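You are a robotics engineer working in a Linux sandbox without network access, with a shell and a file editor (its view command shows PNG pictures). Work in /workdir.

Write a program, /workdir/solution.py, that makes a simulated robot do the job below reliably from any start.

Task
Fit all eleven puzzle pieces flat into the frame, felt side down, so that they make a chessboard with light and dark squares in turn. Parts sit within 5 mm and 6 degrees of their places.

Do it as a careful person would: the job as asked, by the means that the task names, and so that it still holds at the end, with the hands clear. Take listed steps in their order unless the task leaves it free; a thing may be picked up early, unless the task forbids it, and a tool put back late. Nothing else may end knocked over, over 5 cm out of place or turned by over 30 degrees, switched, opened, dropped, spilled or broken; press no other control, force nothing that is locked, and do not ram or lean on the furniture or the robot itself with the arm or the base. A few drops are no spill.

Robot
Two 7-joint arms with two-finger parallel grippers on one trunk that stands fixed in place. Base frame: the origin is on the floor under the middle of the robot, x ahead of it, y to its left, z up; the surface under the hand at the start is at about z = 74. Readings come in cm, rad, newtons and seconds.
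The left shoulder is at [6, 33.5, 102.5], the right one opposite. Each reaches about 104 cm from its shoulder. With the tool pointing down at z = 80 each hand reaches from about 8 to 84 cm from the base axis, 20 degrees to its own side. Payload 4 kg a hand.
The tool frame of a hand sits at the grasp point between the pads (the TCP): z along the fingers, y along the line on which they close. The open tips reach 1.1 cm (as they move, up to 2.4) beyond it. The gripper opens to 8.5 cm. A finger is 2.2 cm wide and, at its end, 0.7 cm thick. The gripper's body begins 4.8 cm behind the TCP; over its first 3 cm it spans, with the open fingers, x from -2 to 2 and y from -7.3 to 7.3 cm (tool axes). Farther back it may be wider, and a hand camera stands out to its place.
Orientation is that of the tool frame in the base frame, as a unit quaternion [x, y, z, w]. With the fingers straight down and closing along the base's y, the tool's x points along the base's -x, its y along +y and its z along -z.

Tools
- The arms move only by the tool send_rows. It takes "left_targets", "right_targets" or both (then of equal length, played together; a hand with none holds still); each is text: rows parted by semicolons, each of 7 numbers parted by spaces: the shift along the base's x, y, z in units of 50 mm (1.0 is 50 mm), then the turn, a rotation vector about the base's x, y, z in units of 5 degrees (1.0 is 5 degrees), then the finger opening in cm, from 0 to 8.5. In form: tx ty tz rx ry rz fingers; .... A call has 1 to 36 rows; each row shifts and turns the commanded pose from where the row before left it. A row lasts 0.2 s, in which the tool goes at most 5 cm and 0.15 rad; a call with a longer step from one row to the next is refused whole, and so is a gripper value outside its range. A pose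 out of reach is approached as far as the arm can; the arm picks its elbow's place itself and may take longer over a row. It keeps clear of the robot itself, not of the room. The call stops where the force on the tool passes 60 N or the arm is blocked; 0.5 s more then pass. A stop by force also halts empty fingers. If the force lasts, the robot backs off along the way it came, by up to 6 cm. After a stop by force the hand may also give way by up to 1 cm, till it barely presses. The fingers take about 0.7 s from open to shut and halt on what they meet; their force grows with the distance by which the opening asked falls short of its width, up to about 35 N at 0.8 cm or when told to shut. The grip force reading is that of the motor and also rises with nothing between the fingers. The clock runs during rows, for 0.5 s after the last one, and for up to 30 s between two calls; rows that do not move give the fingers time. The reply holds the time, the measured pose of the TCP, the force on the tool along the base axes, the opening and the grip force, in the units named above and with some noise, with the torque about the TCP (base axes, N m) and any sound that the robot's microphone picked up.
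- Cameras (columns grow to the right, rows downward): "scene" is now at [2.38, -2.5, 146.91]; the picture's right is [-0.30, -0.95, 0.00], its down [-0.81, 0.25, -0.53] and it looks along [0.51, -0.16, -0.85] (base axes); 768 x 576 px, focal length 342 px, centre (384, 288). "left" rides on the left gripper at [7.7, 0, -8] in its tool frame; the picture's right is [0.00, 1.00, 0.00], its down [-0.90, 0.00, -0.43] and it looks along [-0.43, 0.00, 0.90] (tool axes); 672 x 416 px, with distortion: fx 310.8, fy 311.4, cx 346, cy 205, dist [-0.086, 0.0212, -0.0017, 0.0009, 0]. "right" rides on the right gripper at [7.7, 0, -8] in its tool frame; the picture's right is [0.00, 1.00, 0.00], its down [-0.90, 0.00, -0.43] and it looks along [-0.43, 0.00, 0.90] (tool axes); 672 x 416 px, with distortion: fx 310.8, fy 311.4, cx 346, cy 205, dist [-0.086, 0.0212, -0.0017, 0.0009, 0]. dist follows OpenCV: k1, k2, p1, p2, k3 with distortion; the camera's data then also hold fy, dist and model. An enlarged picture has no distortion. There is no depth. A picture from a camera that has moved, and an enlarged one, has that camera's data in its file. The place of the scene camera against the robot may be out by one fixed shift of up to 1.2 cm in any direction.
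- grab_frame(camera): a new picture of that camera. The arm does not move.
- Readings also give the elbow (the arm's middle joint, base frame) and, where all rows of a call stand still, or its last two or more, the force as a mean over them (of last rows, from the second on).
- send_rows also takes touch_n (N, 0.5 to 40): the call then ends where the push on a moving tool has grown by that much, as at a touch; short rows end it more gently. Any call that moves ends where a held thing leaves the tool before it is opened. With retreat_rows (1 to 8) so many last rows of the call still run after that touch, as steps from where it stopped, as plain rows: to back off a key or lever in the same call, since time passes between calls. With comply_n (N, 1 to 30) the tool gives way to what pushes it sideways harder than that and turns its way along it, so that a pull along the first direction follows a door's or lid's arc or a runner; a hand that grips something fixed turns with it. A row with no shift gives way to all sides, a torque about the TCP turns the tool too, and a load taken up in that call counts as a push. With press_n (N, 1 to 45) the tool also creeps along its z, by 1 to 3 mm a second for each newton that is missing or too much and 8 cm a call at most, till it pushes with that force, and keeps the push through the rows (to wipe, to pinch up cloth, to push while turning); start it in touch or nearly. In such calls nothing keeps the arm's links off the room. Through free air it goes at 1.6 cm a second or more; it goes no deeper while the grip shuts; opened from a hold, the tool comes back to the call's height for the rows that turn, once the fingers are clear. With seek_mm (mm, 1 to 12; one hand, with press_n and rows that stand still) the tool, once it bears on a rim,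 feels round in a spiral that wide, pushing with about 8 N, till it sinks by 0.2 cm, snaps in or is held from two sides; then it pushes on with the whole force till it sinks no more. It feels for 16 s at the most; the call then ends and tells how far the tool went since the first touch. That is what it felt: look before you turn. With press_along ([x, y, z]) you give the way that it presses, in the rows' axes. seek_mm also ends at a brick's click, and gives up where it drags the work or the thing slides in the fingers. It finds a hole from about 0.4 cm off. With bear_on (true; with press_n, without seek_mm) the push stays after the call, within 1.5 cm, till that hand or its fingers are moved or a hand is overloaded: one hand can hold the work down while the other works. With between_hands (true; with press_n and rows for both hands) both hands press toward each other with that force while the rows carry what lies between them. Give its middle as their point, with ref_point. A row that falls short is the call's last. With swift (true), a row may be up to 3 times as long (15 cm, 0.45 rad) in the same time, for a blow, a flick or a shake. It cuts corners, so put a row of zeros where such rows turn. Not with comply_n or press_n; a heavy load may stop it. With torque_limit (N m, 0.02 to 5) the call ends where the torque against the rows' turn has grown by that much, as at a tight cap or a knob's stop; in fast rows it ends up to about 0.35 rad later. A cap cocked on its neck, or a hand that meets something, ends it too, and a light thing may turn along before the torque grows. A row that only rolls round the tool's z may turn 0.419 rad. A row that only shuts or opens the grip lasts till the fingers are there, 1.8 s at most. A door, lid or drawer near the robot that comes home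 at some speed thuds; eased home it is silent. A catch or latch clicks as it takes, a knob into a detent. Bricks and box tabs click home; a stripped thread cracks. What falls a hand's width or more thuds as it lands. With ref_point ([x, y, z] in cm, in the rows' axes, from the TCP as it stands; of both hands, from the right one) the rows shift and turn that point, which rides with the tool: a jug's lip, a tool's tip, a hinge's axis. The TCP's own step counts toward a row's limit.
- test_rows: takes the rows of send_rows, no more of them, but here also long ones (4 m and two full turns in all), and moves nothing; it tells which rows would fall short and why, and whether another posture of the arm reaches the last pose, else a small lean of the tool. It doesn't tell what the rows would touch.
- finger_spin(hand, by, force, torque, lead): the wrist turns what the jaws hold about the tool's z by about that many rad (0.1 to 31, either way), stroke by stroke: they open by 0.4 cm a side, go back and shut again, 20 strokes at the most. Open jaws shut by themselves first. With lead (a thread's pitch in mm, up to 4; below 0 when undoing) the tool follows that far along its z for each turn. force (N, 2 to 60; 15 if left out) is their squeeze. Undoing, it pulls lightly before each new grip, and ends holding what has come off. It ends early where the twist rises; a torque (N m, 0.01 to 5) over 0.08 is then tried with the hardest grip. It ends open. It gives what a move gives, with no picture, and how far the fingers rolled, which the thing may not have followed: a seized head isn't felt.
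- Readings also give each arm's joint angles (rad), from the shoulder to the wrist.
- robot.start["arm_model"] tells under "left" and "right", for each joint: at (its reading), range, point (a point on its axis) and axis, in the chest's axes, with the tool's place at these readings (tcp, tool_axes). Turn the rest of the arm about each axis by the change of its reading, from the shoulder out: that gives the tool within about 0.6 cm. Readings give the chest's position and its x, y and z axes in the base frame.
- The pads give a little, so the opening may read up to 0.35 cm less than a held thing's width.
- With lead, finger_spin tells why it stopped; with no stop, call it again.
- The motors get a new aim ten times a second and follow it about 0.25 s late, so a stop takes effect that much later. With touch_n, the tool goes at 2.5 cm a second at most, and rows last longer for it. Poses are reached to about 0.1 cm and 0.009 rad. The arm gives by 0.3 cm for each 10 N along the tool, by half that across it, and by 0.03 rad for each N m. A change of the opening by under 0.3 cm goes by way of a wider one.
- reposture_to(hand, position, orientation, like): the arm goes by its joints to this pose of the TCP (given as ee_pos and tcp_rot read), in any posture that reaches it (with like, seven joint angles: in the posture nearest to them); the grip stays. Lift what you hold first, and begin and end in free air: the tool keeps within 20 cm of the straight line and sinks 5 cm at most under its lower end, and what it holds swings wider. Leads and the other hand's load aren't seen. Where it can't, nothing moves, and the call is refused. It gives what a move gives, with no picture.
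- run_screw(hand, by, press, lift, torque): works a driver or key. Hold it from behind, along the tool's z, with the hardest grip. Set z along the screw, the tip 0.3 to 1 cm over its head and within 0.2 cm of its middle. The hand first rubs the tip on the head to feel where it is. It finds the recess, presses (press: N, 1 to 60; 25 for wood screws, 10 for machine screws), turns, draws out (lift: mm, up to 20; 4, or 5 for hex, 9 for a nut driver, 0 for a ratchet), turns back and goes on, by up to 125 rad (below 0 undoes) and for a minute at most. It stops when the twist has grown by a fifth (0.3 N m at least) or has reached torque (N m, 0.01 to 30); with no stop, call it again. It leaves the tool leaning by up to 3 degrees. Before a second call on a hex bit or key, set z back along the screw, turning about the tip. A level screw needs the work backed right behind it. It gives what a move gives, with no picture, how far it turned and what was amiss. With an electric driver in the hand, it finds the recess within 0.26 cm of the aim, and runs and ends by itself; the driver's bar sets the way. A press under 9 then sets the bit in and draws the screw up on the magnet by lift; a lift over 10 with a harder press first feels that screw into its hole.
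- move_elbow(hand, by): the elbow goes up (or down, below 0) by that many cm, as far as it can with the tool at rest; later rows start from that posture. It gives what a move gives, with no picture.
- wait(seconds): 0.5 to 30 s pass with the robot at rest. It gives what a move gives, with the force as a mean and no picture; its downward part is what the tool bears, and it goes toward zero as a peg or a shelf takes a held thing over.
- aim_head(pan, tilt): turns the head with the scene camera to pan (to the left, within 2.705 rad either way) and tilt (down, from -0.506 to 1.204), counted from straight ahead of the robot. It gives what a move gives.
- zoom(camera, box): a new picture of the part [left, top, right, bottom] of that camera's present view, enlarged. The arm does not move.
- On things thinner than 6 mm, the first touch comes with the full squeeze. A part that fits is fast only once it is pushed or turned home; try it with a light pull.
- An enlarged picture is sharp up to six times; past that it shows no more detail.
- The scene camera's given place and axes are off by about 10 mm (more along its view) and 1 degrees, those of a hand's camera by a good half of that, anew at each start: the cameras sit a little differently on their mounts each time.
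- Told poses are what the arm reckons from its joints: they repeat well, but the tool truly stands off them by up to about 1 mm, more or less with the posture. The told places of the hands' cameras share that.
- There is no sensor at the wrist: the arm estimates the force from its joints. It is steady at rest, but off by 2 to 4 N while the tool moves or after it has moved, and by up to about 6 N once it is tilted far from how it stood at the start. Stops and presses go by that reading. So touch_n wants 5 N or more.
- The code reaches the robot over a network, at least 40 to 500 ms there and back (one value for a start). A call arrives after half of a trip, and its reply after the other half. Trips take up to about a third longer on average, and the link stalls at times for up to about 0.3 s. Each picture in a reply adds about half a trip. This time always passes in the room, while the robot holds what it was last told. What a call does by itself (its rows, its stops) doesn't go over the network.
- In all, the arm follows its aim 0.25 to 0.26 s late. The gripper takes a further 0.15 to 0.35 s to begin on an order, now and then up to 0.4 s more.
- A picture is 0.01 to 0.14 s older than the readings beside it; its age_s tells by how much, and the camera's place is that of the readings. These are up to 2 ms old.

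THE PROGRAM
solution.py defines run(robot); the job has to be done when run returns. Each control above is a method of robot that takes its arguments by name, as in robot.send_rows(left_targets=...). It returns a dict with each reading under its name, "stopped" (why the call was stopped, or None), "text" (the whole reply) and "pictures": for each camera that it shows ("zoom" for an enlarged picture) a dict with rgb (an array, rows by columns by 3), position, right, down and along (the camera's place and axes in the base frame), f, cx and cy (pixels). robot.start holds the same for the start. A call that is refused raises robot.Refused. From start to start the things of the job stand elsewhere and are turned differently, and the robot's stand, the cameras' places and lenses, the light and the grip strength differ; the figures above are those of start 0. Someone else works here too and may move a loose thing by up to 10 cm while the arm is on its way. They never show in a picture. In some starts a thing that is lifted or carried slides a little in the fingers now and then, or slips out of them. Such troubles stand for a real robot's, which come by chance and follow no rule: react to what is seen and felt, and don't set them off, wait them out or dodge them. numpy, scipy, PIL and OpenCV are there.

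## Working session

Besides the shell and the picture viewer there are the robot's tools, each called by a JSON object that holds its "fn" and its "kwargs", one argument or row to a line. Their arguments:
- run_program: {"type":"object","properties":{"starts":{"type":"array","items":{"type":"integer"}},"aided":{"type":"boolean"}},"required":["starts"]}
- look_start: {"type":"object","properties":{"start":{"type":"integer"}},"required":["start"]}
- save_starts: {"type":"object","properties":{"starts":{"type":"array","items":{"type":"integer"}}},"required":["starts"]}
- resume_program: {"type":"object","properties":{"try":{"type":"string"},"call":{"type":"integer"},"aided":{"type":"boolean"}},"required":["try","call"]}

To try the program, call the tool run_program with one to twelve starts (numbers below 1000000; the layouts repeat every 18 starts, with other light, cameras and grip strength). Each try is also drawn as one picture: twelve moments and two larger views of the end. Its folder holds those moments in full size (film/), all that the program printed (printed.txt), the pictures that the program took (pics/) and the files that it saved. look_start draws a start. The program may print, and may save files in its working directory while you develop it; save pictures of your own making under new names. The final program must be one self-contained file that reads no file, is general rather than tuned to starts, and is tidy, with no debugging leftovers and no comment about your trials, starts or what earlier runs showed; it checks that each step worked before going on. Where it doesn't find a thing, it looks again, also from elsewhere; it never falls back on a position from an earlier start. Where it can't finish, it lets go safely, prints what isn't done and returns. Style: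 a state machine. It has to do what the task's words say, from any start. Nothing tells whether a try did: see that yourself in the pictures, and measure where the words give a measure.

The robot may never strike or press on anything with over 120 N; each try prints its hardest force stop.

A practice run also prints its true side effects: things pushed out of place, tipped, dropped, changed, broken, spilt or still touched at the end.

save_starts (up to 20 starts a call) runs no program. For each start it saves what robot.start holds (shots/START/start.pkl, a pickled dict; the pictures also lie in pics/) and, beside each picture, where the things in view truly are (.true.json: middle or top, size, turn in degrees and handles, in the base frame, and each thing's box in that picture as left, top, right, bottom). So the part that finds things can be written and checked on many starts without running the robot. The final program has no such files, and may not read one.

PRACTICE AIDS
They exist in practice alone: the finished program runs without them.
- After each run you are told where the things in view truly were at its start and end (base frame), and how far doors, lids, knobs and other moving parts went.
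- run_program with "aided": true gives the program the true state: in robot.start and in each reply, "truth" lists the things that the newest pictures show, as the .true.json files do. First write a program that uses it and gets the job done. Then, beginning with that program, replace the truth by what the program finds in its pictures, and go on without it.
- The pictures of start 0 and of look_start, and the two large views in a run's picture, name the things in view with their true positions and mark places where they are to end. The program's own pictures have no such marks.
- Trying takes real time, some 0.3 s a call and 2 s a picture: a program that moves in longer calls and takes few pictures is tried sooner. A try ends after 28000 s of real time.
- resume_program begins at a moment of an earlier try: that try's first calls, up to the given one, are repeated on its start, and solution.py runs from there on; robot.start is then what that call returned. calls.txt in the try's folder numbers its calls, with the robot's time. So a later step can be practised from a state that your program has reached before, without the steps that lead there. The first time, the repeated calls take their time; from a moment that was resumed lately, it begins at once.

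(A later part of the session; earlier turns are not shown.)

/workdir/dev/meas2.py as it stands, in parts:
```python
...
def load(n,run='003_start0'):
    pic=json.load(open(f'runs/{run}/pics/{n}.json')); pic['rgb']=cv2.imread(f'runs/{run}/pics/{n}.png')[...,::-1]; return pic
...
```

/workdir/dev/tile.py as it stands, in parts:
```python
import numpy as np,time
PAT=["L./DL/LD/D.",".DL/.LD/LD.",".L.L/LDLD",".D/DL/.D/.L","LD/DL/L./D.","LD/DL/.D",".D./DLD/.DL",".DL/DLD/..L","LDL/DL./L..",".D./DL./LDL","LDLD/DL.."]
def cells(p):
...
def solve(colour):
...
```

```bash
cd /workdir; mkdir -p src; cat > src/a_geometry.py <<'EOF'
"""Fit the eleven pieces of a chessboard puzzle into their frame.

The head camera finds the frame and the pieces. The hand cameras are calibrated on a piece and
then measure each piece before the grip, in the fingers, and against the frame and its neighbours.
A planner picks the turn of the board, the order, the arm and the grip, and sets a piece down for
a new grip where no single grip serves. A state machine runs the job and checks every step.

Lengths are in cm, angles in rad, and a pose is a 4 x 4 matrix.
"""
from collections import Counter, namedtuple
from itertools import product

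import cv2
import numpy as np
from scipy.ndimage import distance_transform_edt, gaussian_filter1d
from scipy.optimize import least_squares, linear_sum_assignment
from scipy.spatial.transform import Rotation

DEG = np.pi / 180
UP = np.array([0.0, 0.0, 1.0])
SIDES = ((1, 0), (0, 1), (-1, 0), (0, -1))

# The puzzle: each piece from above, row by row, with its light and dark squares.
PATTERNS = ("L./DL/LD/D.", ".DL/.LD/LD.", ".L.L/LDLD", ".D/DL/.D/.L", "LD/DL/L./D.", "LD/DL/.D",
            ".D./DLD/.DL", ".DL/DLD/..L", "LDL/DL./L..", ".D./DL./LDL", "LDLD/DL..")
CELL, THICK, BEVEL = 2.0, 1.8, 0.05
PLAY = 0.1                          # gap between neighbours in the finished board
FRAME_OUT, FRAME_IN = 9.65, 8.05    # half widths of the frame
RIM, FLOOR = 1.6, 0.8               # heights over the table
SEAT = FLOOR + THICK                # top of a piece that lies in the frame

# The robot.
TABLE_Z = 74.0                      # rough height of the table; the arms feel for the true one
UPPER_ARM, FOREARM, WRIST = 42.07, 31.44, 30.95
CAMERA_AT = np.array([7.7, 0.0, -8.0])
WIDE_OPEN = 8.5
PAD = 1.1                           # half width of a finger

# Kinds of edge that the cameras measure.
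BETWEEN, LIGHT_SIDE, DARK_SIDE, RIM_TOP, RIM_FOOT = range(5)


# ------------------------------------------------------------------------------------ poses

def make_pose(rotation, position):
    pose = np.zeros(np.shape(rotation)[:-2] + (4, 4))
    pose[..., :3, :3], pose[..., :3, 3], pose[..., 3, 3] = rotation, position, 1.0
    return pose


def flat_pose(x, y, z, yaw=0.0):
    return make_pose(Rotation.from_rotvec(yaw * UP).as_matrix(), (x, y, z))


def twist(values):
    """The pose for a shift and a rotation vector."""
    return make_pose(Rotation.from_rotvec(values[3:]).as_matrix(), values[:3])


def untwist(pose):
    return np.r_[pose[:3, 3], Rotation.from_matrix(pose[:3, :3]).as_rotvec()]


def between(first, second):
    """The second pose as seen from the first."""
    return np.linalg.inv(first) @ second


def place(pose, points):
    """Points given in a pose's frame, in the outer frame; takes a stack of poses too."""
    return points @ np.swapaxes(pose[..., :3, :3], -1, -2) + pose[..., None, :3, 3]


def raised(pose, height):
    pose = pose.copy()
    pose[..., 2, 3] += height
    return pose


def yaw_of(pose):
    return np.arctan2(pose[..., 1, 0], pose[..., 0, 0])


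def slope_of(pose):
    return np.arccos(np.clip(pose[..., 2, 2], -1, 1))


def flattened(pose, z):
    return flat_pose(pose[0, 3], pose[1, 3], z, yaw_of(pose))


def wrap(angle, period=2 * np.pi):
    return (angle + period / 2) % period - period / 2


def unit(vectors):
    return vectors / np.maximum(np.linalg.norm(vectors, axis=-1, keepdims=True), 1e-9)


def ramp(values, low, high):
    return np.clip((values - low) / (high - low), 0, 1)


def mismatch(first, second):
    """Distance and angle between two poses."""
    step = untwist(between(first, second))
    return np.linalg.norm(step[:3]), np.linalg.norm(step[3:])


def tool_axes(yaw, lean):
    """Fingers down and the camera toward yaw; a lean swings the fingertips to the camera's side."""
    ahead = np.array([np.cos(yaw), np.sin(yaw), 0.0])
    x = np.cos(lean) * ahead + np.sin(lean) * UP
    z = np.sin(lean) * ahead - np.cos(lean) * UP
    return np.column_stack([x, np.cross(z, x), z])


# --------------------------------------------------------------------------------- the hand

def tip_reach(opening):
    """How far the fingertips stand beyond the TCP."""
    return np.interp(opening, (0, 2, 3, 4, 5, 6, 7, 8.5), (2.40, 2.44, 2.38, 2.27, 2.11, 1.90, 1.63, 1.12))


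def finger_points(opening):
    """Points all over both fingers, in the tool frame."""
    levels = ((0, PAD, 0.7), (0.5, PAD, 0.8), (1, PAD, 0.9), (2, PAD, 1.4), (3.5, 1.4, 2.4))
    return np.array([(x * half, side * (opening / 2 + y * thick), tip_reach(opening) - back)
                     for (back, half, thick), side, x, y
                     in product(levels, (-1, 1), (-1, -0.5, 0, 0.5, 1), (0, 0.5, 1))])


def body_points():
    """Points on the gripper's linkage, body and camera, in the tool frame."""
    linkage = product((-2, 2), (-5.5, -3, 0, 3, 5.5), (-3.0,))
    body = product((-2, 2), (-7.3, -4, 0, 4, 7.3), (-4.8,))
    barrel = product((-4.5, 0, 4.5), (-4.5, 0, 4.5), (-9.0, -15.0))
    camera = product((5.3, 10.5), (-2.5, 2.5), (-7.0, -12.0))
    return np.array([*linkage, *body, *barrel, *camera])


def hand_boxes(tool, opening):
    """The fingers and the body as boxes that can hide things from the hand's camera."""
    tip, half = tip_reach(opening), opening / 2
    boxes = [((-2.0, -7.3, -12.0), (2.0, 7.3, -4.8))]
    for wide, out, low, high in ((PAD, 1.2, tip - 2, tip), (1.4, 2.6, tip - 4.5, tip - 2), (2.0, 4.0, -4.8, tip - 4.5)):
        boxes += [((-wide, half, low), (wide, half + out, high)), ((-wide, -half - out, low), (wide, -half, high))]
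    return tool, np.array(boxes)


def hidden(points, eye, solids, margin=0.2):
    """Which points lie behind one of the solids, each a pose with its boxes."""
    result = np.zeros(len(points), bool)
    for pose, boxes in solids:
        inverse = np.linalg.inv(pose)
        start, end = place(inverse, points)[:, None], place(inverse, eye[None])
        way = np.where(abs(end - start) < 1e-9, 1e-9, end - start)
        low, high = (boxes[:, 0] - margin - start) / way, (boxes[:, 1] + margin - start) / way
        enter, leave = np.minimum(low, high).max(2), np.maximum(low, high).min(2)
        result |= ((enter < leave) & (leave > 0) & (enter < 1)).any(1)
    return result


# ------------------------------------------------------------------------------- the puzzle

Grip = namedtuple("Grip", "tool width lean depth cost")


class Shape:
    """One piece. Its frame lies in the middle of its top, z up."""

    def __init__(self, pattern):
        squares = [(x, -y, mark == "L") for y, row in enumerate(pattern.split("/"))
                   for x, mark in enumerate(row) if mark != "."]
        grid = np.array(squares)[:, :2]
        self.cells = CELL * (grid - (grid.min(0) + grid.max(0)) / 2)
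        self.light = np.array([light for _, _, light in squares])
        self.tops = np.c_[self.cells, np.zeros(len(grid))]
        self.boxes = np.stack([self.tops - (CELL / 2, CELL / 2, THICK), self.tops + (CELL / 2, CELL / 2, 0)], 1)
        self.corners = np.array([(x + dx, y + dy, z) for (x, y), dx, dy, z
                                 in product(self.cells, (-1, 1), (-1, 1), (0, -THICK))])
        self.edges = self._edges({(x, y) for x, y, _ in squares}, squares)
        self.grips = self._grips()

    def _edges(self, taken, squares):
        """Rows of point, outward normal and kind along the edges of the top."""
        rows = []
        for (x, y, light), middle in zip(squares, self.cells):
            for nx, ny in SIDES:
                inner = (x + nx, y + ny) in taken
                if inner and not light:
                    continue
                kind = BETWEEN if inner else LIGHT_SIDE if light else DARK_SIDE
                out = CELL / 2 if inner else (CELL - PLAY) / 2
                rows += [(middle[0] + nx * out - ny * s, middle[1] + ny * out + nx * s, -BEVEL, nx, ny, 0, kind)
                         for s in np.linspace(-0.6, 0.6, 5)]
        return np.array(rows)

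    def _grips(self):
        """All tool poses in which both pads meet flat, opposite sides of the piece."""
        grips = []
        pad = np.array(list(product(np.linspace(-PAD, PAD, 23), np.arange(0.05, 3, 0.1))))
        for yaw, lean, depth in product(np.arange(4) * 90 * DEG, np.array([-18, 0, 10, 18, 25, 31, 37]) * DEG,
                                        (0.78, 1.35)):
            axes = tool_axes(yaw, lean)
            ahead = np.array([np.cos(yaw), np.sin(yaw), 0.0])
            along, across = self.tops @ ahead, self.tops @ axes[:, 1]
            tip_z = PAD * abs(np.sin(lean)) - depth
            points = pad[:, :1] * axes[:, 0] - pad[:, 1:] * axes[:, 2] + tip_z * UP
            patch = points[points[:, 2] < 0] @ ahead
            for at in np.arange(-4, 4.01, 0.25):
                near = (along + 1.25 > at + patch.min()) & (along - 1.25 < at + patch.max())
                if not near.any():
                    continue
                low, high = across[near].min(), across[near].max()
                width = high - low + CELL - PLAY
                on_cell = abs(at + patch[:, None] - along) <= CELL / 2 + 1e-6
                both = (on_cell & (abs(across - low) < 0.1)).any(1) & (on_cell & (abs(across - high) < 0.1)).any(1)
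                if width > 6 or both.mean() < 0.7 or np.ptp(patch[both]) < 1.2:
                    continue
                lever = abs(at + patch[both].mean() - along.mean())
                cost = (1.5 * (1 - both.mean()) + 0.35 * lever + 0.1 * lever ** 2 + 0.7 * (depth < 1)
                        + abs(lean) / (25 * DEG) + 0.6 * (lean < 0) + 0.3 * (width > 5) + 0.2 * (width < 3))
                tip = at * ahead + (low + high) / 2 * axes[:, 1] + tip_z * UP
                grips.append(Grip(make_pose(axes, tip - tip_reach(width) * axes[:, 2]), width, lean, depth, cost))
        return sorted(grips, key=lambda grip: grip.cost)


def frame_edges():
    """Rows of point, outward normal and kind round the frame, whose own frame lies on the table."""
    return np.array([(nx * FRAME_OUT - ny * s, ny * FRAME_OUT + nx * s, z, nx, ny, 0, kind)
                     for (nx, ny), s, (z, kind)
                     in product(SIDES, np.linspace(-9.2, 9.2, 47), ((RIM, RIM_TOP), (0, RIM_FOOT)))])


def square_of(points):
    """Column and row of the board's squares under points given in the frame's own frame."""
    return np.floor(points[..., :2] / CELL + 4).astype(int)


def solve_puzzle(shapes):
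    """The pose of every piece in the frame, such that the colours alternate."""
    options = [[] for _ in range(64)]
    for index, shape in enumerate(shapes):
        for turn, column, row in product(range(4), range(8), range(8)):
            pose = flat_pose(0, 0, SEAT, turn * 90 * DEG)
            pose[:2, 3] = CELL * (np.array([column, row]) - 3.5) - place(pose, shape.tops)[0, :2]
            squares = square_of(place(pose, shape.tops))
            if squares.min() >= 0 and squares.max() < 8 and np.all(squares.sum(1) % 2 == shape.light):
                bits = [int(bit) for bit in squares @ (1, 8)]
                options[min(bits)].append((index, sum(1 << bit for bit in bits), pose))

    def fill(covered, chosen):
        if len(chosen) == len(shapes):
            return [chosen[index] for index in range(len(shapes))]
        first_free = (~covered & (covered + 1)).bit_length() - 1
        for index, bits, pose in options[first_free]:
            if index not in chosen and not covered & bits:
                solution = fill(covered | bits, {**chosen, index: pose})
                if solution:
                    return solution
        return None

    return fill(0, {})


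class Puzzle:
    """The pieces, their places in the frame, and the gaps that their true poses leave."""
    WALL = -1

    def __init__(self):
        self.shapes = [Shape(pattern) for pattern in PATTERNS]
        self.slots = solve_puzzle(self.shapes)
        self.owner = {}
        for index, (shape, slot) in enumerate(zip(self.shapes, self.slots)):
            self.owner.update({tuple(square): index for square in square_of(place(slot, shape.tops))})
        self.joints = []
        for (column, row), index in self.owner.items():
            for nx, ny in SIDES:
                other = self.owner.get((column + nx, row + ny), self.WALL)
                if other < index:
                    middle = CELL * (np.array([column, row]) - 3.5) + (nx, ny)
                    self.joints += [(index, other, middle + (-ny * s, nx * s), (nx, ny)) for s in (-0.9, 0.9)]
        self.closing = np.zeros((len(self.joints), len(self.shapes), 3))
        for k, (index, other, point, (nx, ny)) in enumerate(self.joints):
            for piece, sign in ((index, 1), (other, -1)):
                if piece != self.WALL:
                    x, y = point - self.slots[piece][:2, 3]
                    self.closing[k, piece] = sign * np.array([nx, ny, x * ny - y * nx])

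    def neighbours(self, index, side):
        """The pieces, or the wall, that a piece meets on one side."""
        return {self.owner.get((column + side[0], row + side[1]), self.WALL)
                for (column, row), owner in self.owner.items() if owner == index} - {index}

    def offset(self, index, pose):
        """Shift and turn of a pose in the frame from the piece's place."""
        slot = self.slots[index]
        return np.r_[pose[:2, 3] - slot[:2, 3], wrap(yaw_of(pose) - yaw_of(slot))]

    def best_pose(self, index, seated, alone=False):
        """Where a piece leaves the widest gaps, and the narrowest of them.

        The pieces still to come are fitted in as well, unless it is to be placed alone.
        """
        free = [index] if alone else [k for k in range(len(self.shapes)) if k == index or k not in seated]
        present = {self.WALL, *seated, *free}
        rows = [k for k, (a, b, _, _) in enumerate(self.joints) if {a, b} <= present and {a, b} & set(free)]
        gaps = PLAY - sum((self.closing[rows, k] @ self.offset(k, pose) for k, pose in seated.items() if k != index),
                          np.zeros(len(rows)))
        closing = self.closing[rows][:, free].reshape(len(rows), -1)
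        wanted, stiff = (2.3 if alone else 1.0) * PLAY, np.tile((1, 1, 6), len(free))

        def residuals(moves):
            return np.r_[np.maximum(wanted - gaps + closing @ moves, 0) ** 2 / PLAY, 0.1 * stiff * moves]

        moves = least_squares(residuals, np.zeros(3 * len(free))).x if rows else np.zeros(3)
        x, y, turn = moves.reshape(-1, 3)[free.index(index)]
        slot = self.slots[index]
        narrowest = (gaps - closing @ moves).min() if rows else wanted
        return flat_pose(slot[0, 3] + x, slot[1, 3] + y, SEAT, yaw_of(slot) + turn), narrowest


EOF
cat > src/b_vision.py <<'EOF'
# ----------------------------------------------------------------------------------- vision

Fit = namedtuple("Fit", "pose support spread marks")
Marks = namedtuple("Marks", "points pixels normals")

# How far a fit may stray from its first guess: x, y, z and the turns about them.
ON_TABLE = np.array([2, 2, 0.1, 0.25 * DEG, 0.25 * DEG, 20 * DEG])
FLAT = np.array([2, 2, 0.005, 0.02 * DEG, 0.02 * DEG, 20 * DEG])
LEVEL = np.array([2, 2, 1.0, 0.4 * DEG, 0.4 * DEG, 20 * DEG])
ANY_WAY = np.array([2, 2, 1.0, 10 * DEG, 10 * DEG, 20 * DEG])


class View:
    """A picture without distortion, with the solids that hide parts of it."""

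    def __init__(self, picture, mount=np.eye(4), solids=()):
        axes = np.column_stack([picture["right"], picture["down"], picture["along"]])
        self.told = make_pose(Rotation.from_matrix(axes).as_matrix(), picture["position"])
        self.pose = self.told @ mount
        self.eye = self.pose[:3, 3]
        self.focal = picture["f"]
        self.centre = np.array([picture["cx"], picture["cy"]]) - 0.5
        self.solids = list(solids)
        self.rgb = np.asarray(picture["rgb"], np.float32)
        self.size = np.array(self.rgb.shape[1::-1])
        red, self.green, blue = cv2.split(cv2.GaussianBlur(self.rgb, (0, 0), 0.8) + 4)
        hue = np.log(self.green / red)
        greenish = (hue > 0.08) & (self.green > 1.04 * blue)
        self.warmth = (np.median(hue[greenish]) if greenish.sum() > 3000 else 0.2) - hue
        self.table = (self.warmth < 0.11) & (self.green > blue)

    def to_pixels(self, local):
        return local[..., :2] / np.maximum(local[..., 2:], 1e-3) * self.focal + self.centre

    def project(self, points):
        return self.to_pixels((points - self.eye) @ self.pose[:3, :3])

    def on_plane(self, pixels, z):
        rays = np.c_[(pixels - self.centre) / self.focal, np.ones(len(pixels))] @ self.pose[:3, :3].T
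        return self.eye + rays * (z - self.eye[2]) / np.minimum(rays[:, 2:], -0.05)

    def sees(self, points, solids=(), border=3):
        pixels = self.project(points)
        inside = np.all((pixels > border) & (pixels < self.size - 1 - border), axis=1)
        return inside & ~hidden(points, self.eye, [*self.solids, *solids])

    def sample(self, image, points, outside=0.0):
        """An image's values where a grid of points in space appears in it."""
        return cv2.remap(np.asarray(image, np.float32), self.project(points).astype(np.float32), None,
                         cv2.INTER_LINEAR, borderValue=outside)

    def table_brightness(self, points):
        table = self.sample(self.table, points) > 0.99
        if table.sum() > 100:
            return np.median(self.sample(self.green, points)[table])
        return np.median(self.green[self.table]) if self.table.sum() > 500 else 1.1 * np.median(self.green)


def square_grid(middle, z, count, step):
    """Points on a level square, indexed [y, x], with count steps to each side of the middle."""
    x, y = np.meshgrid(*(c + step * np.arange(-count, count + 1) for c in middle[:2]))
    return np.dstack([x, y, np.full_like(x, z)])


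def turned(image, yaw):
    """A square map in axes that are turned by yaw about its middle."""
    middle = (len(image) - 1) / 2
    return cv2.warpAffine(image, cv2.getRotationMatrix2D((middle, middle), yaw / DEG, 1), image.shape[::-1])


def find_marks(view, pose, edges, reach):
    """Seek each model edge in the picture, at most reach away from where the pose puts it."""
    points, normals, kinds = place(pose, edges[:, :3]), edges[:, 3:6] @ pose[:3, :3].T, edges[:, 6].astype(int)
    pixels = view.project(points)
    tangents = view.project(points + 0.1 * np.cross(pose[:3, 2], normals)) - pixels
    across = unit(tangents[:, ::-1] * (1, -1))
    scale = np.sum(across * (view.project(points + 0.1 * normals) - pixels), axis=1) / 0.1
    across *= np.sign(scale)[:, None]
    limit = np.maximum(reach * abs(scale), 1.5)
    steps = np.arange(-np.ceil(limit.max()) - 3, np.ceil(limit.max()) + 3.1, 0.5)
    lines = pixels[:, None] + across[:, None] * steps[:, None]
    profile = np.mean([cv2.remap(view.rgb, (lines + k * tangents[:, None]).astype(np.float32), None,
                                 cv2.INTER_LINEAR, borderMode=cv2.BORDER_REPLICATE) for k in (-1.2, -0.6, 0, 0.6, 1.2)], 0)
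    fall = -2 * gaussian_filter1d(profile, 2.0, axis=1, order=1)
    weights = np.array([(0.7, 0.7, -0.4), (0.9, 0.6, -0.5), (0, 0, 0), (1, -1, 0), (1, -1, 0)])
    strength = np.where(kinds[:, None] == DARK_SIDE, np.linalg.norm(fall, axis=2) * 0.7,
                        np.einsum("nsc,nc->ns", fall, weights[kinds]))
    peaks = np.zeros_like(strength)
    peaks[:, 1:-1] = strength[:, 1:-1] * (strength[:, 1:-1] >= np.maximum(strength[:, :-2], strength[:, 2:]))
    nearness = np.maximum(1 - 0.5 * (steps / limit[:, None]) ** 2, 0) * (abs(steps) <= limit[:, None])
    best, rows = np.clip((peaks * nearness).argmax(1), 1, len(steps) - 2), np.arange(len(edges))
    before, peak, after = (strength[rows, best + k] for k in (-1, 0, 1))
    offset = steps[best] + 0.25 * (before - after) / np.minimum(before - 2 * peak + after, -1e-6)
    needed = np.array([5.0, 5.0, 3.0, 2.5, 1.5])[kinds]
    found = (peaks * nearness)[rows, best] > needed
    return Marks(edges[found, :3], (pixels + across * offset[:, None])[found], across[found])


def mark_errors(view, in_camera, marks):
    """How far each mark lies off its edge, in cm at the thing, and what is normal for that."""
    local = place(in_camera, marks.points)
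    size = local[:, 2] / view.focal
    return np.sum((view.to_pixels(local) - marks.pixels) * marks.normals, axis=1) * size, np.hypot(0.02, 0.3 * size)


def visible_edges(view, pose, edges, solids):
    """The edges that stand out in a view: those between squares and those on the outline."""
    points, kinds = place(pose, edges[:, :3]), edges[:, 6]
    facing = np.sum(unit(view.eye - points) * (edges[:, 3:6] @ pose[:3, :3].T), axis=1)
    clear = (kinds == BETWEEN) | np.where(kinds == RIM_FOOT, facing > 0, facing < 0)
    return edges[clear & view.sees(points, solids)]


def fit_pose(view, guess, edges, freedom, reaches=(0.5, 0.2, 0.1), solids=()):
    """Move a thing's pose until its edges lie on those of the picture.

    The result tells which share of the visible edges bears the pose out, and how sure it is.
    """
    pose, support, spread = guess, 0.0, freedom
    marks = Marks(np.zeros((0, 3)), np.zeros((0, 2)), np.zeros((0, 2)))
    for reach in reaches:
        shown = visible_edges(view, pose, edges, solids)
        marks = find_marks(view, pose, shown, reach) if len(shown) >= 10 else marks
        if len(shown) < 10 or len(marks.points) < 8:
            return Fit(guess, 0.0, freedom, marks)
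        for _ in range(6):
            in_camera = between(view.pose, pose)
            errors, noise = mark_errors(view, in_camera, marks)
            local = place(in_camera, marks.points)
            push = np.c_[marks.normals, -np.sum(marks.normals * local[:, :2], axis=1) / local[:, 2]] @ in_camera[:3, :3]
            jacobian = np.c_[push, np.cross(marks.points, push)]
            weights = 1 / (1 + (errors / np.maximum(reach / 3, 1.5 * noise)) ** 2) ** 2 / noise ** 2 / 2
            information = jacobian.T @ (weights[:, None] * jacobian) + np.diag(freedom ** -2.0)
            slope = jacobian.T @ (weights * errors) + untwist(between(guess, pose)) / freedom ** 2
            pose = pose @ twist(-np.linalg.solve(information, slope))
        good = abs(errors) < 2.2 * noise
        support, spread = good.sum() / len(shown), np.sqrt(np.diag(np.linalg.inv(information)))
    return Fit(pose, support, spread, Marks(*(part[good] for part in marks)))


def match_shapes(view, shapes, middle, z, radius):
    """For each shape, the score and the pose of its best match with its top at z, near the middle.

    Every square that the picture bears out counts for the match and every other against it.
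    """
    step = 0.2
    inner = int(radius / step)
    count = int(np.hypot(inner, inner) + 5.5 / step)
    grid = square_grid(middle, z, count, step)
    not_table = ramp(view.warmth, 0.07, 0.19)
    solid = np.min([view.sample(not_table, grid - depth * UP, 1.0) for depth in (0, 0.5, 1.0, 1.5)], axis=0)
    light = ramp(view.sample(view.green, grid) / view.table_brightness(grid), 1.0, 1.3)
    seen = view.sees(grid.reshape(-1, 3), border=0).reshape(solid.shape)
    maps = [(np.where(seen, 2 * solid * share - 1, -0.3)).astype(np.float32) for share in (1 - light, light)]
    quarter_turns = [[np.rint(place(flat_pose(0, 0, 0, k * 90 * DEG), shape.tops)[:, :2] / step).astype(int)
                      for k in range(4)] for shape in shapes]
    best = [(-np.inf, None)] * len(shapes)
    for yaw in np.arange(0, 90, 3) * DEG:
        means = [cv2.blur(turned(image, yaw), (9, 9)) for image in maps]
        for index, shape in enumerate(shapes):
            for k, cells in enumerate(quarter_turns[index]):
                scores = sum(means[int(is_light)][y - inner:y + inner + 1, x - inner:x + inner + 1]
                             for (x, y), is_light in zip(cells + count, shape.light))
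                _, score, _, at = cv2.minMaxLoc(scores)
                if score > best[index][0]:
                    x, y = step * (np.array(at) - inner)
                    best[index] = score, flat_pose(*middle[:2], z, yaw) @ flat_pose(x, y, 0, k * 90 * DEG)
    return best


def match_frame(view, middle, z, radius, solids=()):
    """Score and pose of the best match for a red square rim with the table round it."""
    step = 0.4
    half = int((FRAME_OUT + 1.4) / step)
    grid = square_grid(middle, z + RIM, int(radius / step) + half, step)
    seen = view.sees(grid.reshape(-1, 3), solids, 0).reshape(grid.shape[:2])
    red = (seen * view.sample(2 * ramp(view.warmth, 0.3, 0.6) - 1, grid)).astype(np.float32)
    green = (seen * view.sample(2.0 * view.table - 1, grid)).astype(np.float32)
    out = abs(square_grid((0, 0), 0, half, step)[..., :2]).max(2)
    rim, ring = (out > FRAME_IN) & (out < FRAME_OUT), out > FRAME_OUT
    best = -np.inf, None
    for yaw in np.arange(0, 90, 3) * DEG:
        scores = sum(cv2.matchTemplate(turned(image, yaw), (mask / mask.sum() / 2).astype(np.float32), cv2.TM_CCORR)
                     for image, mask in ((red, rim), (green, ring)))
        _, score, _, at = cv2.minMaxLoc(scores)
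        if score > best[0]:
            x, y = step * (np.array(at) - (len(scores) - 1) / 2)
            best = score, flat_pose(*middle[:2], z, yaw) @ flat_pose(x, y, 0)
    return best


def table_outline(view):
    """The table's top in a picture of the head camera, as a mask."""
    table = cv2.morphologyEx(view.table.astype(np.uint8), cv2.MORPH_OPEN, np.ones((5, 5), np.uint8))
    count, labels, stats, _ = cv2.connectedComponentsWithStats(table)
    mask = np.zeros(table.shape, np.uint8)
    if count > 1:
        areas = stats[1:, cv2.CC_STAT_AREA]
        large = np.isin(labels, 1 + np.flatnonzero(areas > 0.15 * areas.max()))
        cv2.fillConvexPoly(mask, cv2.convexHull(cv2.findNonZero(large.astype(np.uint8))), 1)
    return mask


def light_spots(view, z):
    """Places on the table with about as much light wood as a piece shows."""
    step = 0.4
    grid = square_grid((55, -8), z, int(72 / step), step)
    table = view.table.astype(np.float32)
    brightness = cv2.blur(view.green * table, (61, 61)) / np.maximum(cv2.blur(table, (61, 61)), 1e-3)
    near_table = cv2.dilate(table_outline(view), np.ones((15, 15), np.uint8)) > 0
    light = view.sample(near_table & (view.green > 1.2 * brightness) & (view.warmth > 0.3), grid) > 0.5
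    count, labels = cv2.connectedComponents(cv2.dilate(light.astype(np.uint8), np.ones((5, 5), np.uint8)))
    spots = [grid[light & (labels == label)] for label in range(1, count)]
    return [spot.mean(0) for spot in spots if 2.5 < len(spot) * step ** 2 < 90]


def box_round(view, points, margin, least=0.0):
    """The part of a view, in its own proportions, that holds the points."""
    pixels = view.project(points)
    low, high = pixels.min(0) - margin, pixels.max(0) + margin
    half = view.size / 2 * np.clip(np.max((high - low) / view.size), least, 1)
    middle = np.clip((low + high) / 2, half, view.size - half)
    return [int(round(value)) for value in (*(middle - half), *(middle + half))]


def solve_mount(sightings, table):
    """How a hand's camera sits on its mount, from fits of one piece in views from several sides.

    Gives the correction to the camera's told pose, the piece's pose and the worst disagreement.
    """
    first = flattened(sightings[0][1].pose, table + THICK)
    view_noise = np.array([0.03, 0.03, 0.03, 0.12 * DEG, 0.12 * DEG, 0.12 * DEG])
    priors = np.r_[[0.6] * 3, [0.7 * DEG] * 3, 3, 3, 0.02, 0.3, np.tile(view_noise, len(sightings))]

    def residuals(values):
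        mount, piece = twist(values[:6] * priors[:6]), first @ flat_pose(*(values[6:10] * priors[6:10]))
        parts = [values]
        for (view, fit), noise in zip(sightings, values[10:].reshape(-1, 6)):
            errors, normal = mark_errors(view, between(view.told @ mount @ twist(noise * view_noise), piece), fit.marks)
            parts.append(errors / normal / 1.5)
        return np.concatenate(parts)

    values = least_squares(residuals, np.zeros(len(priors))).x
    found = values * priors
    return twist(found[:6]), first @ flat_pose(*found[6:10]), abs(values[10:]).max()


EOF
cat > dev/lib.py <<'EOF'
import glob,pickle,json,time,sys
exec(''.join(open(f).read() for f in sorted(glob.glob('/workdir/src/[a-y]_*.py'))))
np.set_printoptions(precision=3,suppress=True,linewidth=200)
def draw(view,fits,scale=1):
    im=cv2.resize(view.rgb[...,::-1].astype(np.uint8),None,fx=scale,fy=scale,interpolation=cv2.INTER_CUBIC)
    for pose,edges,marks in fits:
        for p in view.project(place(pose,edges[:,:3])): cv2.circle(im,tuple(np.rint((p+.5)*scale-.5).astype(int)),1,(0,0,255),-1)
        for p in marks.pixels: cv2.circle(im,tuple(np.rint((p+.5)*scale-.5).astype(int)),1,(0,255,0),-1)
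    return im
EOF
cat > dev/t_survey.py <<'EOF'
exec(open('dev/lib.py').read())
t=time.time();Z=Puzzle();print(time.time()-t,[len(s.grips) for s in Z.shapes])
FE=frame_edges()
for st in (0,1,2,5,6,7,8,9,12,13,15,16):
    L=pickle.load(open(f'runs/005_start{st}/log.pkl','rb'))
    truth=[t for t in L[0]['truth'] if t['name']=='puzzle piece']; fr=[t for t in L[0]['truth'] if t['name']=='puzzle frame'][0]
    V=[View(l['pic']) for l in L]
    t=time.time()
    s,F=match_frame(V[0],(58,-8),74,45); f=fit_pose(V[0],F,FE,FLAT,(1,0.5,0.3))
    spots=light_spots(V[0],75.8)
    res=[]
    for sp in spots:
        v=([v for v in V[1:] if v.sees(sp+np.array([[5,5,0],[-5,5,0],[5,-5,0],[-5,-5,0.]])).all()]+[V[0]])[0]
        res.append((v,match_shapes(v,Z.shapes,sp,75.8,3)))
    S=np.array([[m[0] for m in r] for v,r in res])
    r,c=linear_sum_assignment(-S)
    out=[]
    for i,j in sorted(zip(r,c),key=lambda a:a[1]):
        v,m=res[i]; ft=fit_pose(v,m[j][1],Z.shapes[j].edges,FLAT)
        e=min((np.linalg.norm(ft.pose[:2,3]-t['centre'][:2]),wrap(yaw_of(ft.pose)-t['yaw']*DEG)/DEG) for t in truth)
        out.append('%.1f/%+.1f/%.2f/%.1f/%.0f%s'%(S[i,j],S[i,j]-np.delete(S[i],j).max(),ft.support,*e,'*' if v is V[0] else ''))
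    print(st,'frame %.2f %.2f'%(s,f.support),f.pose[:2,3]-fr['centre'][:2],'%.1f'%(wrap(yaw_of(f.pose)-fr['yaw']*DEG,np.pi/2)/DEG),len(spots),'others',np.delete(S.max(1),r).round(1),'%.1fs'%(time.time()-t)); print('   ',' '.join(out))
EOF
python3 dev/t_survey.py
```

```text
0.902498722076416 [438, 465, 320, 433, 629, 548, 380, 380, 380, 380, 629]
0 frame 0.58 0.79 [-1.001  0.159] -0.6 17 others [ 3.8 -3.   2.5  2.9  2.   2. ] 0.8s
    5.8/+1.0/0.92/1.0/-2 5.9/+1.9/1.00/1.6/-1 5.7/+1.2/1.00/1.4/-1 4.8/+1.0/1.00/1.0/-1 5.9/+1.9/1.00/1.5/0 5.0/+1.0/0.90/0.8/-1 5.8/+1.0/0.98/0.7/-1 5.7/+0.9/1.00/1.6/-0 6.0/+1.8/0.93/1.0/-0 5.8/+1.8/0.93/1.2/-1 5.7/+2.0/1.00/0.9/-1
1 frame 0.53 0.76 [1.509 0.824] -1.1 17 others [ 3.8 -3.1  2.5  3.1  2.5  4.2] 0.8s
    5.8/+1.0/1.00/1.3/-1 5.7/+1.9/1.00/1.4/-0 5.8/+1.4/1.00/1.8/-1 4.8/+1.0/1.00/2.0/-1 5.7/+1.8/1.00/1.5/-0 4.9/+1.0/1.00/2.1/-1 5.5/+0.9/1.00/2.0/-0 5.5/+0.9/0.95/1.1/-0 5.9/+1.7/1.00/2.1/-1 5.8/+1.6/1.00/1.8/-0 6.0/+2.0/0.93/1.9/-0
2 frame 0.41 0.50 [-0.649 -0.031] 1.2 19 others [ 4.   2.3 -3.   2.8  3.2  2.   4.4  2.2] 0.9s
    5.8/+0.9/0.83/2.1/1 5.8/+1.9/0.83/2.6/0 5.6/+1.7/0.75/1.8/0 4.8/+1.0/0.95/1.4/0* 5.2/+1.5/0.85/3.0/1 4.9/+1.0/1.00/1.3/0 5.8/+1.0/0.83/1.3/-1 5.9/+1.0/0.69/2.1/2 5.7/+1.6/0.88/0.9/0 5.9/+1.9/0.83/1.6/1 6.0/+2.0/0.92/0.8/1
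5 frame 0.46 0.50 [-1.243  0.934] 0.3 20 others [ 3.6  3.5  3.8  2.2 -3.   3.3  3.2  2.   2.4] 0.9s
    5.6/+0.9/1.00/0.8/0 5.9/+1.8/1.00/0.6/1 5.8/+1.8/1.00/0.9/0 4.9/+1.0/1.00/1.2/1 5.7/+1.7/0.97/0.7/0 4.9/+1.0/1.00/1.2/0 6.0/+1.0/0.98/1.1/1 5.6/+0.9/1.00/1.0/0 5.9/+1.7/1.00/1.1/0 5.6/+1.6/1.00/0.8/1 5.8/+1.9/1.00/1.1/1
6 frame 0.37 0.49 [-0.891  1.336] -0.1 20 others [ 3.8  3.6  3.6 -2.9  2.   3.6  3.2  2.   2.2] 0.9s
    5.9/+1.0/1.00/1.2/0 5.7/+1.7/1.00/1.2/-1 5.7/+1.2/1.00/1.2/-1 4.9/+1.0/0.98/1.6/-0 5.9/+1.3/1.00/1.1/-0 4.9/+1.0/1.00/1.4/-0 5.8/+1.0/0.98/1.5/-0 5.9/+1.0/1.00/1.3/0 5.9/+1.5/1.00/1.7/-0 5.9/+1.8/1.00/1.5/-0 5.9/+2.0/1.00/1.4/0
7 frame 0.53 0.93 [-0.236 -1.783] -0.1 15 others [ 3.7 -3.   3.1  2. ] 0.7s
    5.8/+1.0/0.92/2.3/-0 5.8/+1.7/0.78/2.7/-1 5.9/+1.9/0.83/2.1/0 4.8/+1.0/1.00/2.1/0 5.7/+1.6/1.00/2.0/-1 4.5/+0.6/1.00/1.9/0* 3.2/-0.2/0.23/19.2/-15 5.9/+1.0/0.98/2.1/-1 5.7/+1.1/0.95/2.4/-0 5.8/+1.9/1.00/2.1/0 5.6/+1.8/1.00/2.3/-1
8 frame 0.45 0.67 [-2.382 -0.217] 0.7 14 others [-2.5  2.1  2. ] 0.7s
    5.6/+0.9/1.00/1.9/1 5.8/+1.9/1.00/1.6/1 2.1/+0.1/0.00/42.5/79* 2.8/-1.0/0.42/32.5/169* 5.4/+1.7/1.00/1.7/0 4.8/+1.0/1.00/2.1/0 5.5/+0.9/0.98/2.7/1 4.3/+0.9/0.48/1.8/1 5.9/+1.5/1.00/2.4/1 5.7/+1.8/0.98/2.9/1 5.9/+1.9/0.92/2.3/1
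9 frame 0.40 0.53 [-1.663 -0.009] -0.4 19 others [ 3.6  3.6  3.9 -2.9  3.7  3.   2.   2. ] 0.9s
    5.7/+1.0/1.00/1.7/0 5.8/+1.5/0.92/1.2/1 6.0/+1.7/1.00/0.9/0 4.9/+1.0/1.00/1.5/1 5.5/+1.7/1.00/1.0/0 5.0/+1.0/1.00/1.1/0 5.7/+0.8/0.97/1.4/0 5.7/+1.0/1.00/1.3/0 5.8/+1.9/1.00/1.3/1 5.8/+1.6/1.00/1.3/-0 5.7/+1.9/1.00/1.7/-0
12 frame 0.49 0.50 [-0.075 -0.28 ] -0.0 20 others [ 3.8 -3.   2.1  2.5  2.8  2.   2.   2.   2. ] 0.9s
    5.6/+0.9/1.00/0.7/-0 5.2/+1.5/1.00/0.5/0 5.6/-0.0/1.00/0.1/-0 4.5/+1.0/0.90/0.6/-0 5.7/+1.7/0.92/0.4/0 4.8/+1.0/1.00/0.7/0 5.6/+0.9/0.97/1.0/-0 5.4/+0.9/1.00/0.8/0 5.7/+1.5/0.98/1.1/0 5.6/+1.7/0.98/0.7/1 5.8/+1.9/0.89/0.6/1
13 frame 0.63 0.57 [1.039 0.584] -1.5 22 others [ 3.6  3.8 -3.1  2.3  2.5  3.1  2.   2.   2.5  2.   2.1] 1.0s
    5.6/+1.0/0.92/1.2/-1 4.8/+1.5/0.83/1.7/-1 5.6/+1.7/0.95/1.1/-1 4.9/+1.0/0.98/1.3/-1 5.5/+1.7/0.83/1.8/-0 4.9/+1.0/1.00/1.5/-1 5.3/+0.9/0.99/1.7/-1* 5.7/+0.9/1.00/0.6/-0 5.7/+1.7/1.00/1.5/-0 5.4/+1.7/0.98/1.3/-1 5.7/+2.0/1.00/1.2/-1
15 frame 0.45 0.26 [-1.275 -0.535] 0.6 18 others [-3.   4.4  2.3  3.3  3.2  2.   2. ] 0.8s
    5.9/+1.0/0.98/1.2/0 5.8/+1.8/0.97/1.8/1 5.7/+1.3/1.00/1.1/0 4.7/+1.0/0.90/0.6/1 5.8/+1.8/0.92/1.4/0 4.9/+1.0/0.98/0.5/1 5.9/+1.0/1.00/0.3/1 5.8/+1.0/1.00/1.5/1 5.8/+1.9/0.93/0.1/1 5.9/+1.8/0.95/0.8/0 5.9/+1.9/1.00/1.0/1
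16 frame 0.45 0.94 [1.018 1.42 ] 0.1 19 others [ 3.5  4.   2.1 -2.9  2.5  3.1  2.   2.1] 0.9s
    5.8/+1.0/1.00/1.9/1 5.7/+1.6/1.00/1.8/1 5.9/+1.7/1.00/1.5/1 4.8/+1.0/1.00/1.5/-0 5.8/+1.6/1.00/1.6/1 4.9/+0.9/1.00/1.6/0 5.8/+0.9/1.00/1.7/1 5.4/+0.9/1.00/1.6/1* 5.7/+1.6/1.00/1.9/0 5.9/+1.7/0.86/1.4/1 5.9/+2.0/1.00/1.5/0
```

```bash
cd /workdir
cat > dev/v1.py <<'EOF'
exec(open('dev/lib.py').read())
ims=[]
for st,c in ((7,(57.8,33.6)),(8,(83,34.4)),(13,(23.1,32))):
    L=pickle.load(open(f'runs/005_start{st}/log.pkl','rb'))
    V=[View(l['pic']) for l in L]
    sp=np.array([*c,75.8])
    print([s.round(1) for s in light_spots(V[0],75.8) if np.linalg.norm(s-sp)<9])
    v=([v for v in V[1:] if v.sees(sp[None],border=15).all()]+[V[0]])[0]
    g=square_grid(sp,75.8,100,0.1)
    row=[V[0].sample(V[0].rgb,g)[...,::-1],v.sample(v.rgb,g)[...,::-1],np.dstack([np.clip(v.sample(v.warmth,g)*300,0,255)]*3),np.dstack([V[0].sample(table_outline(V[0]),g)*255]*3)]
    ims.append(np.hstack(row))
cv2.imwrite('tmp/a.png',np.vstack(ims))
EOF
python3 dev/v1.py
```

```text
[]
[array([74.5, 36. , 75.8])]
[array([24.9, 31.2, 75.8])][ WARN:0@0.748] global loadsave.cpp:1063 imwrite_ Unsupported depth image for selected encoder is fallbacked to CV_8U.
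```

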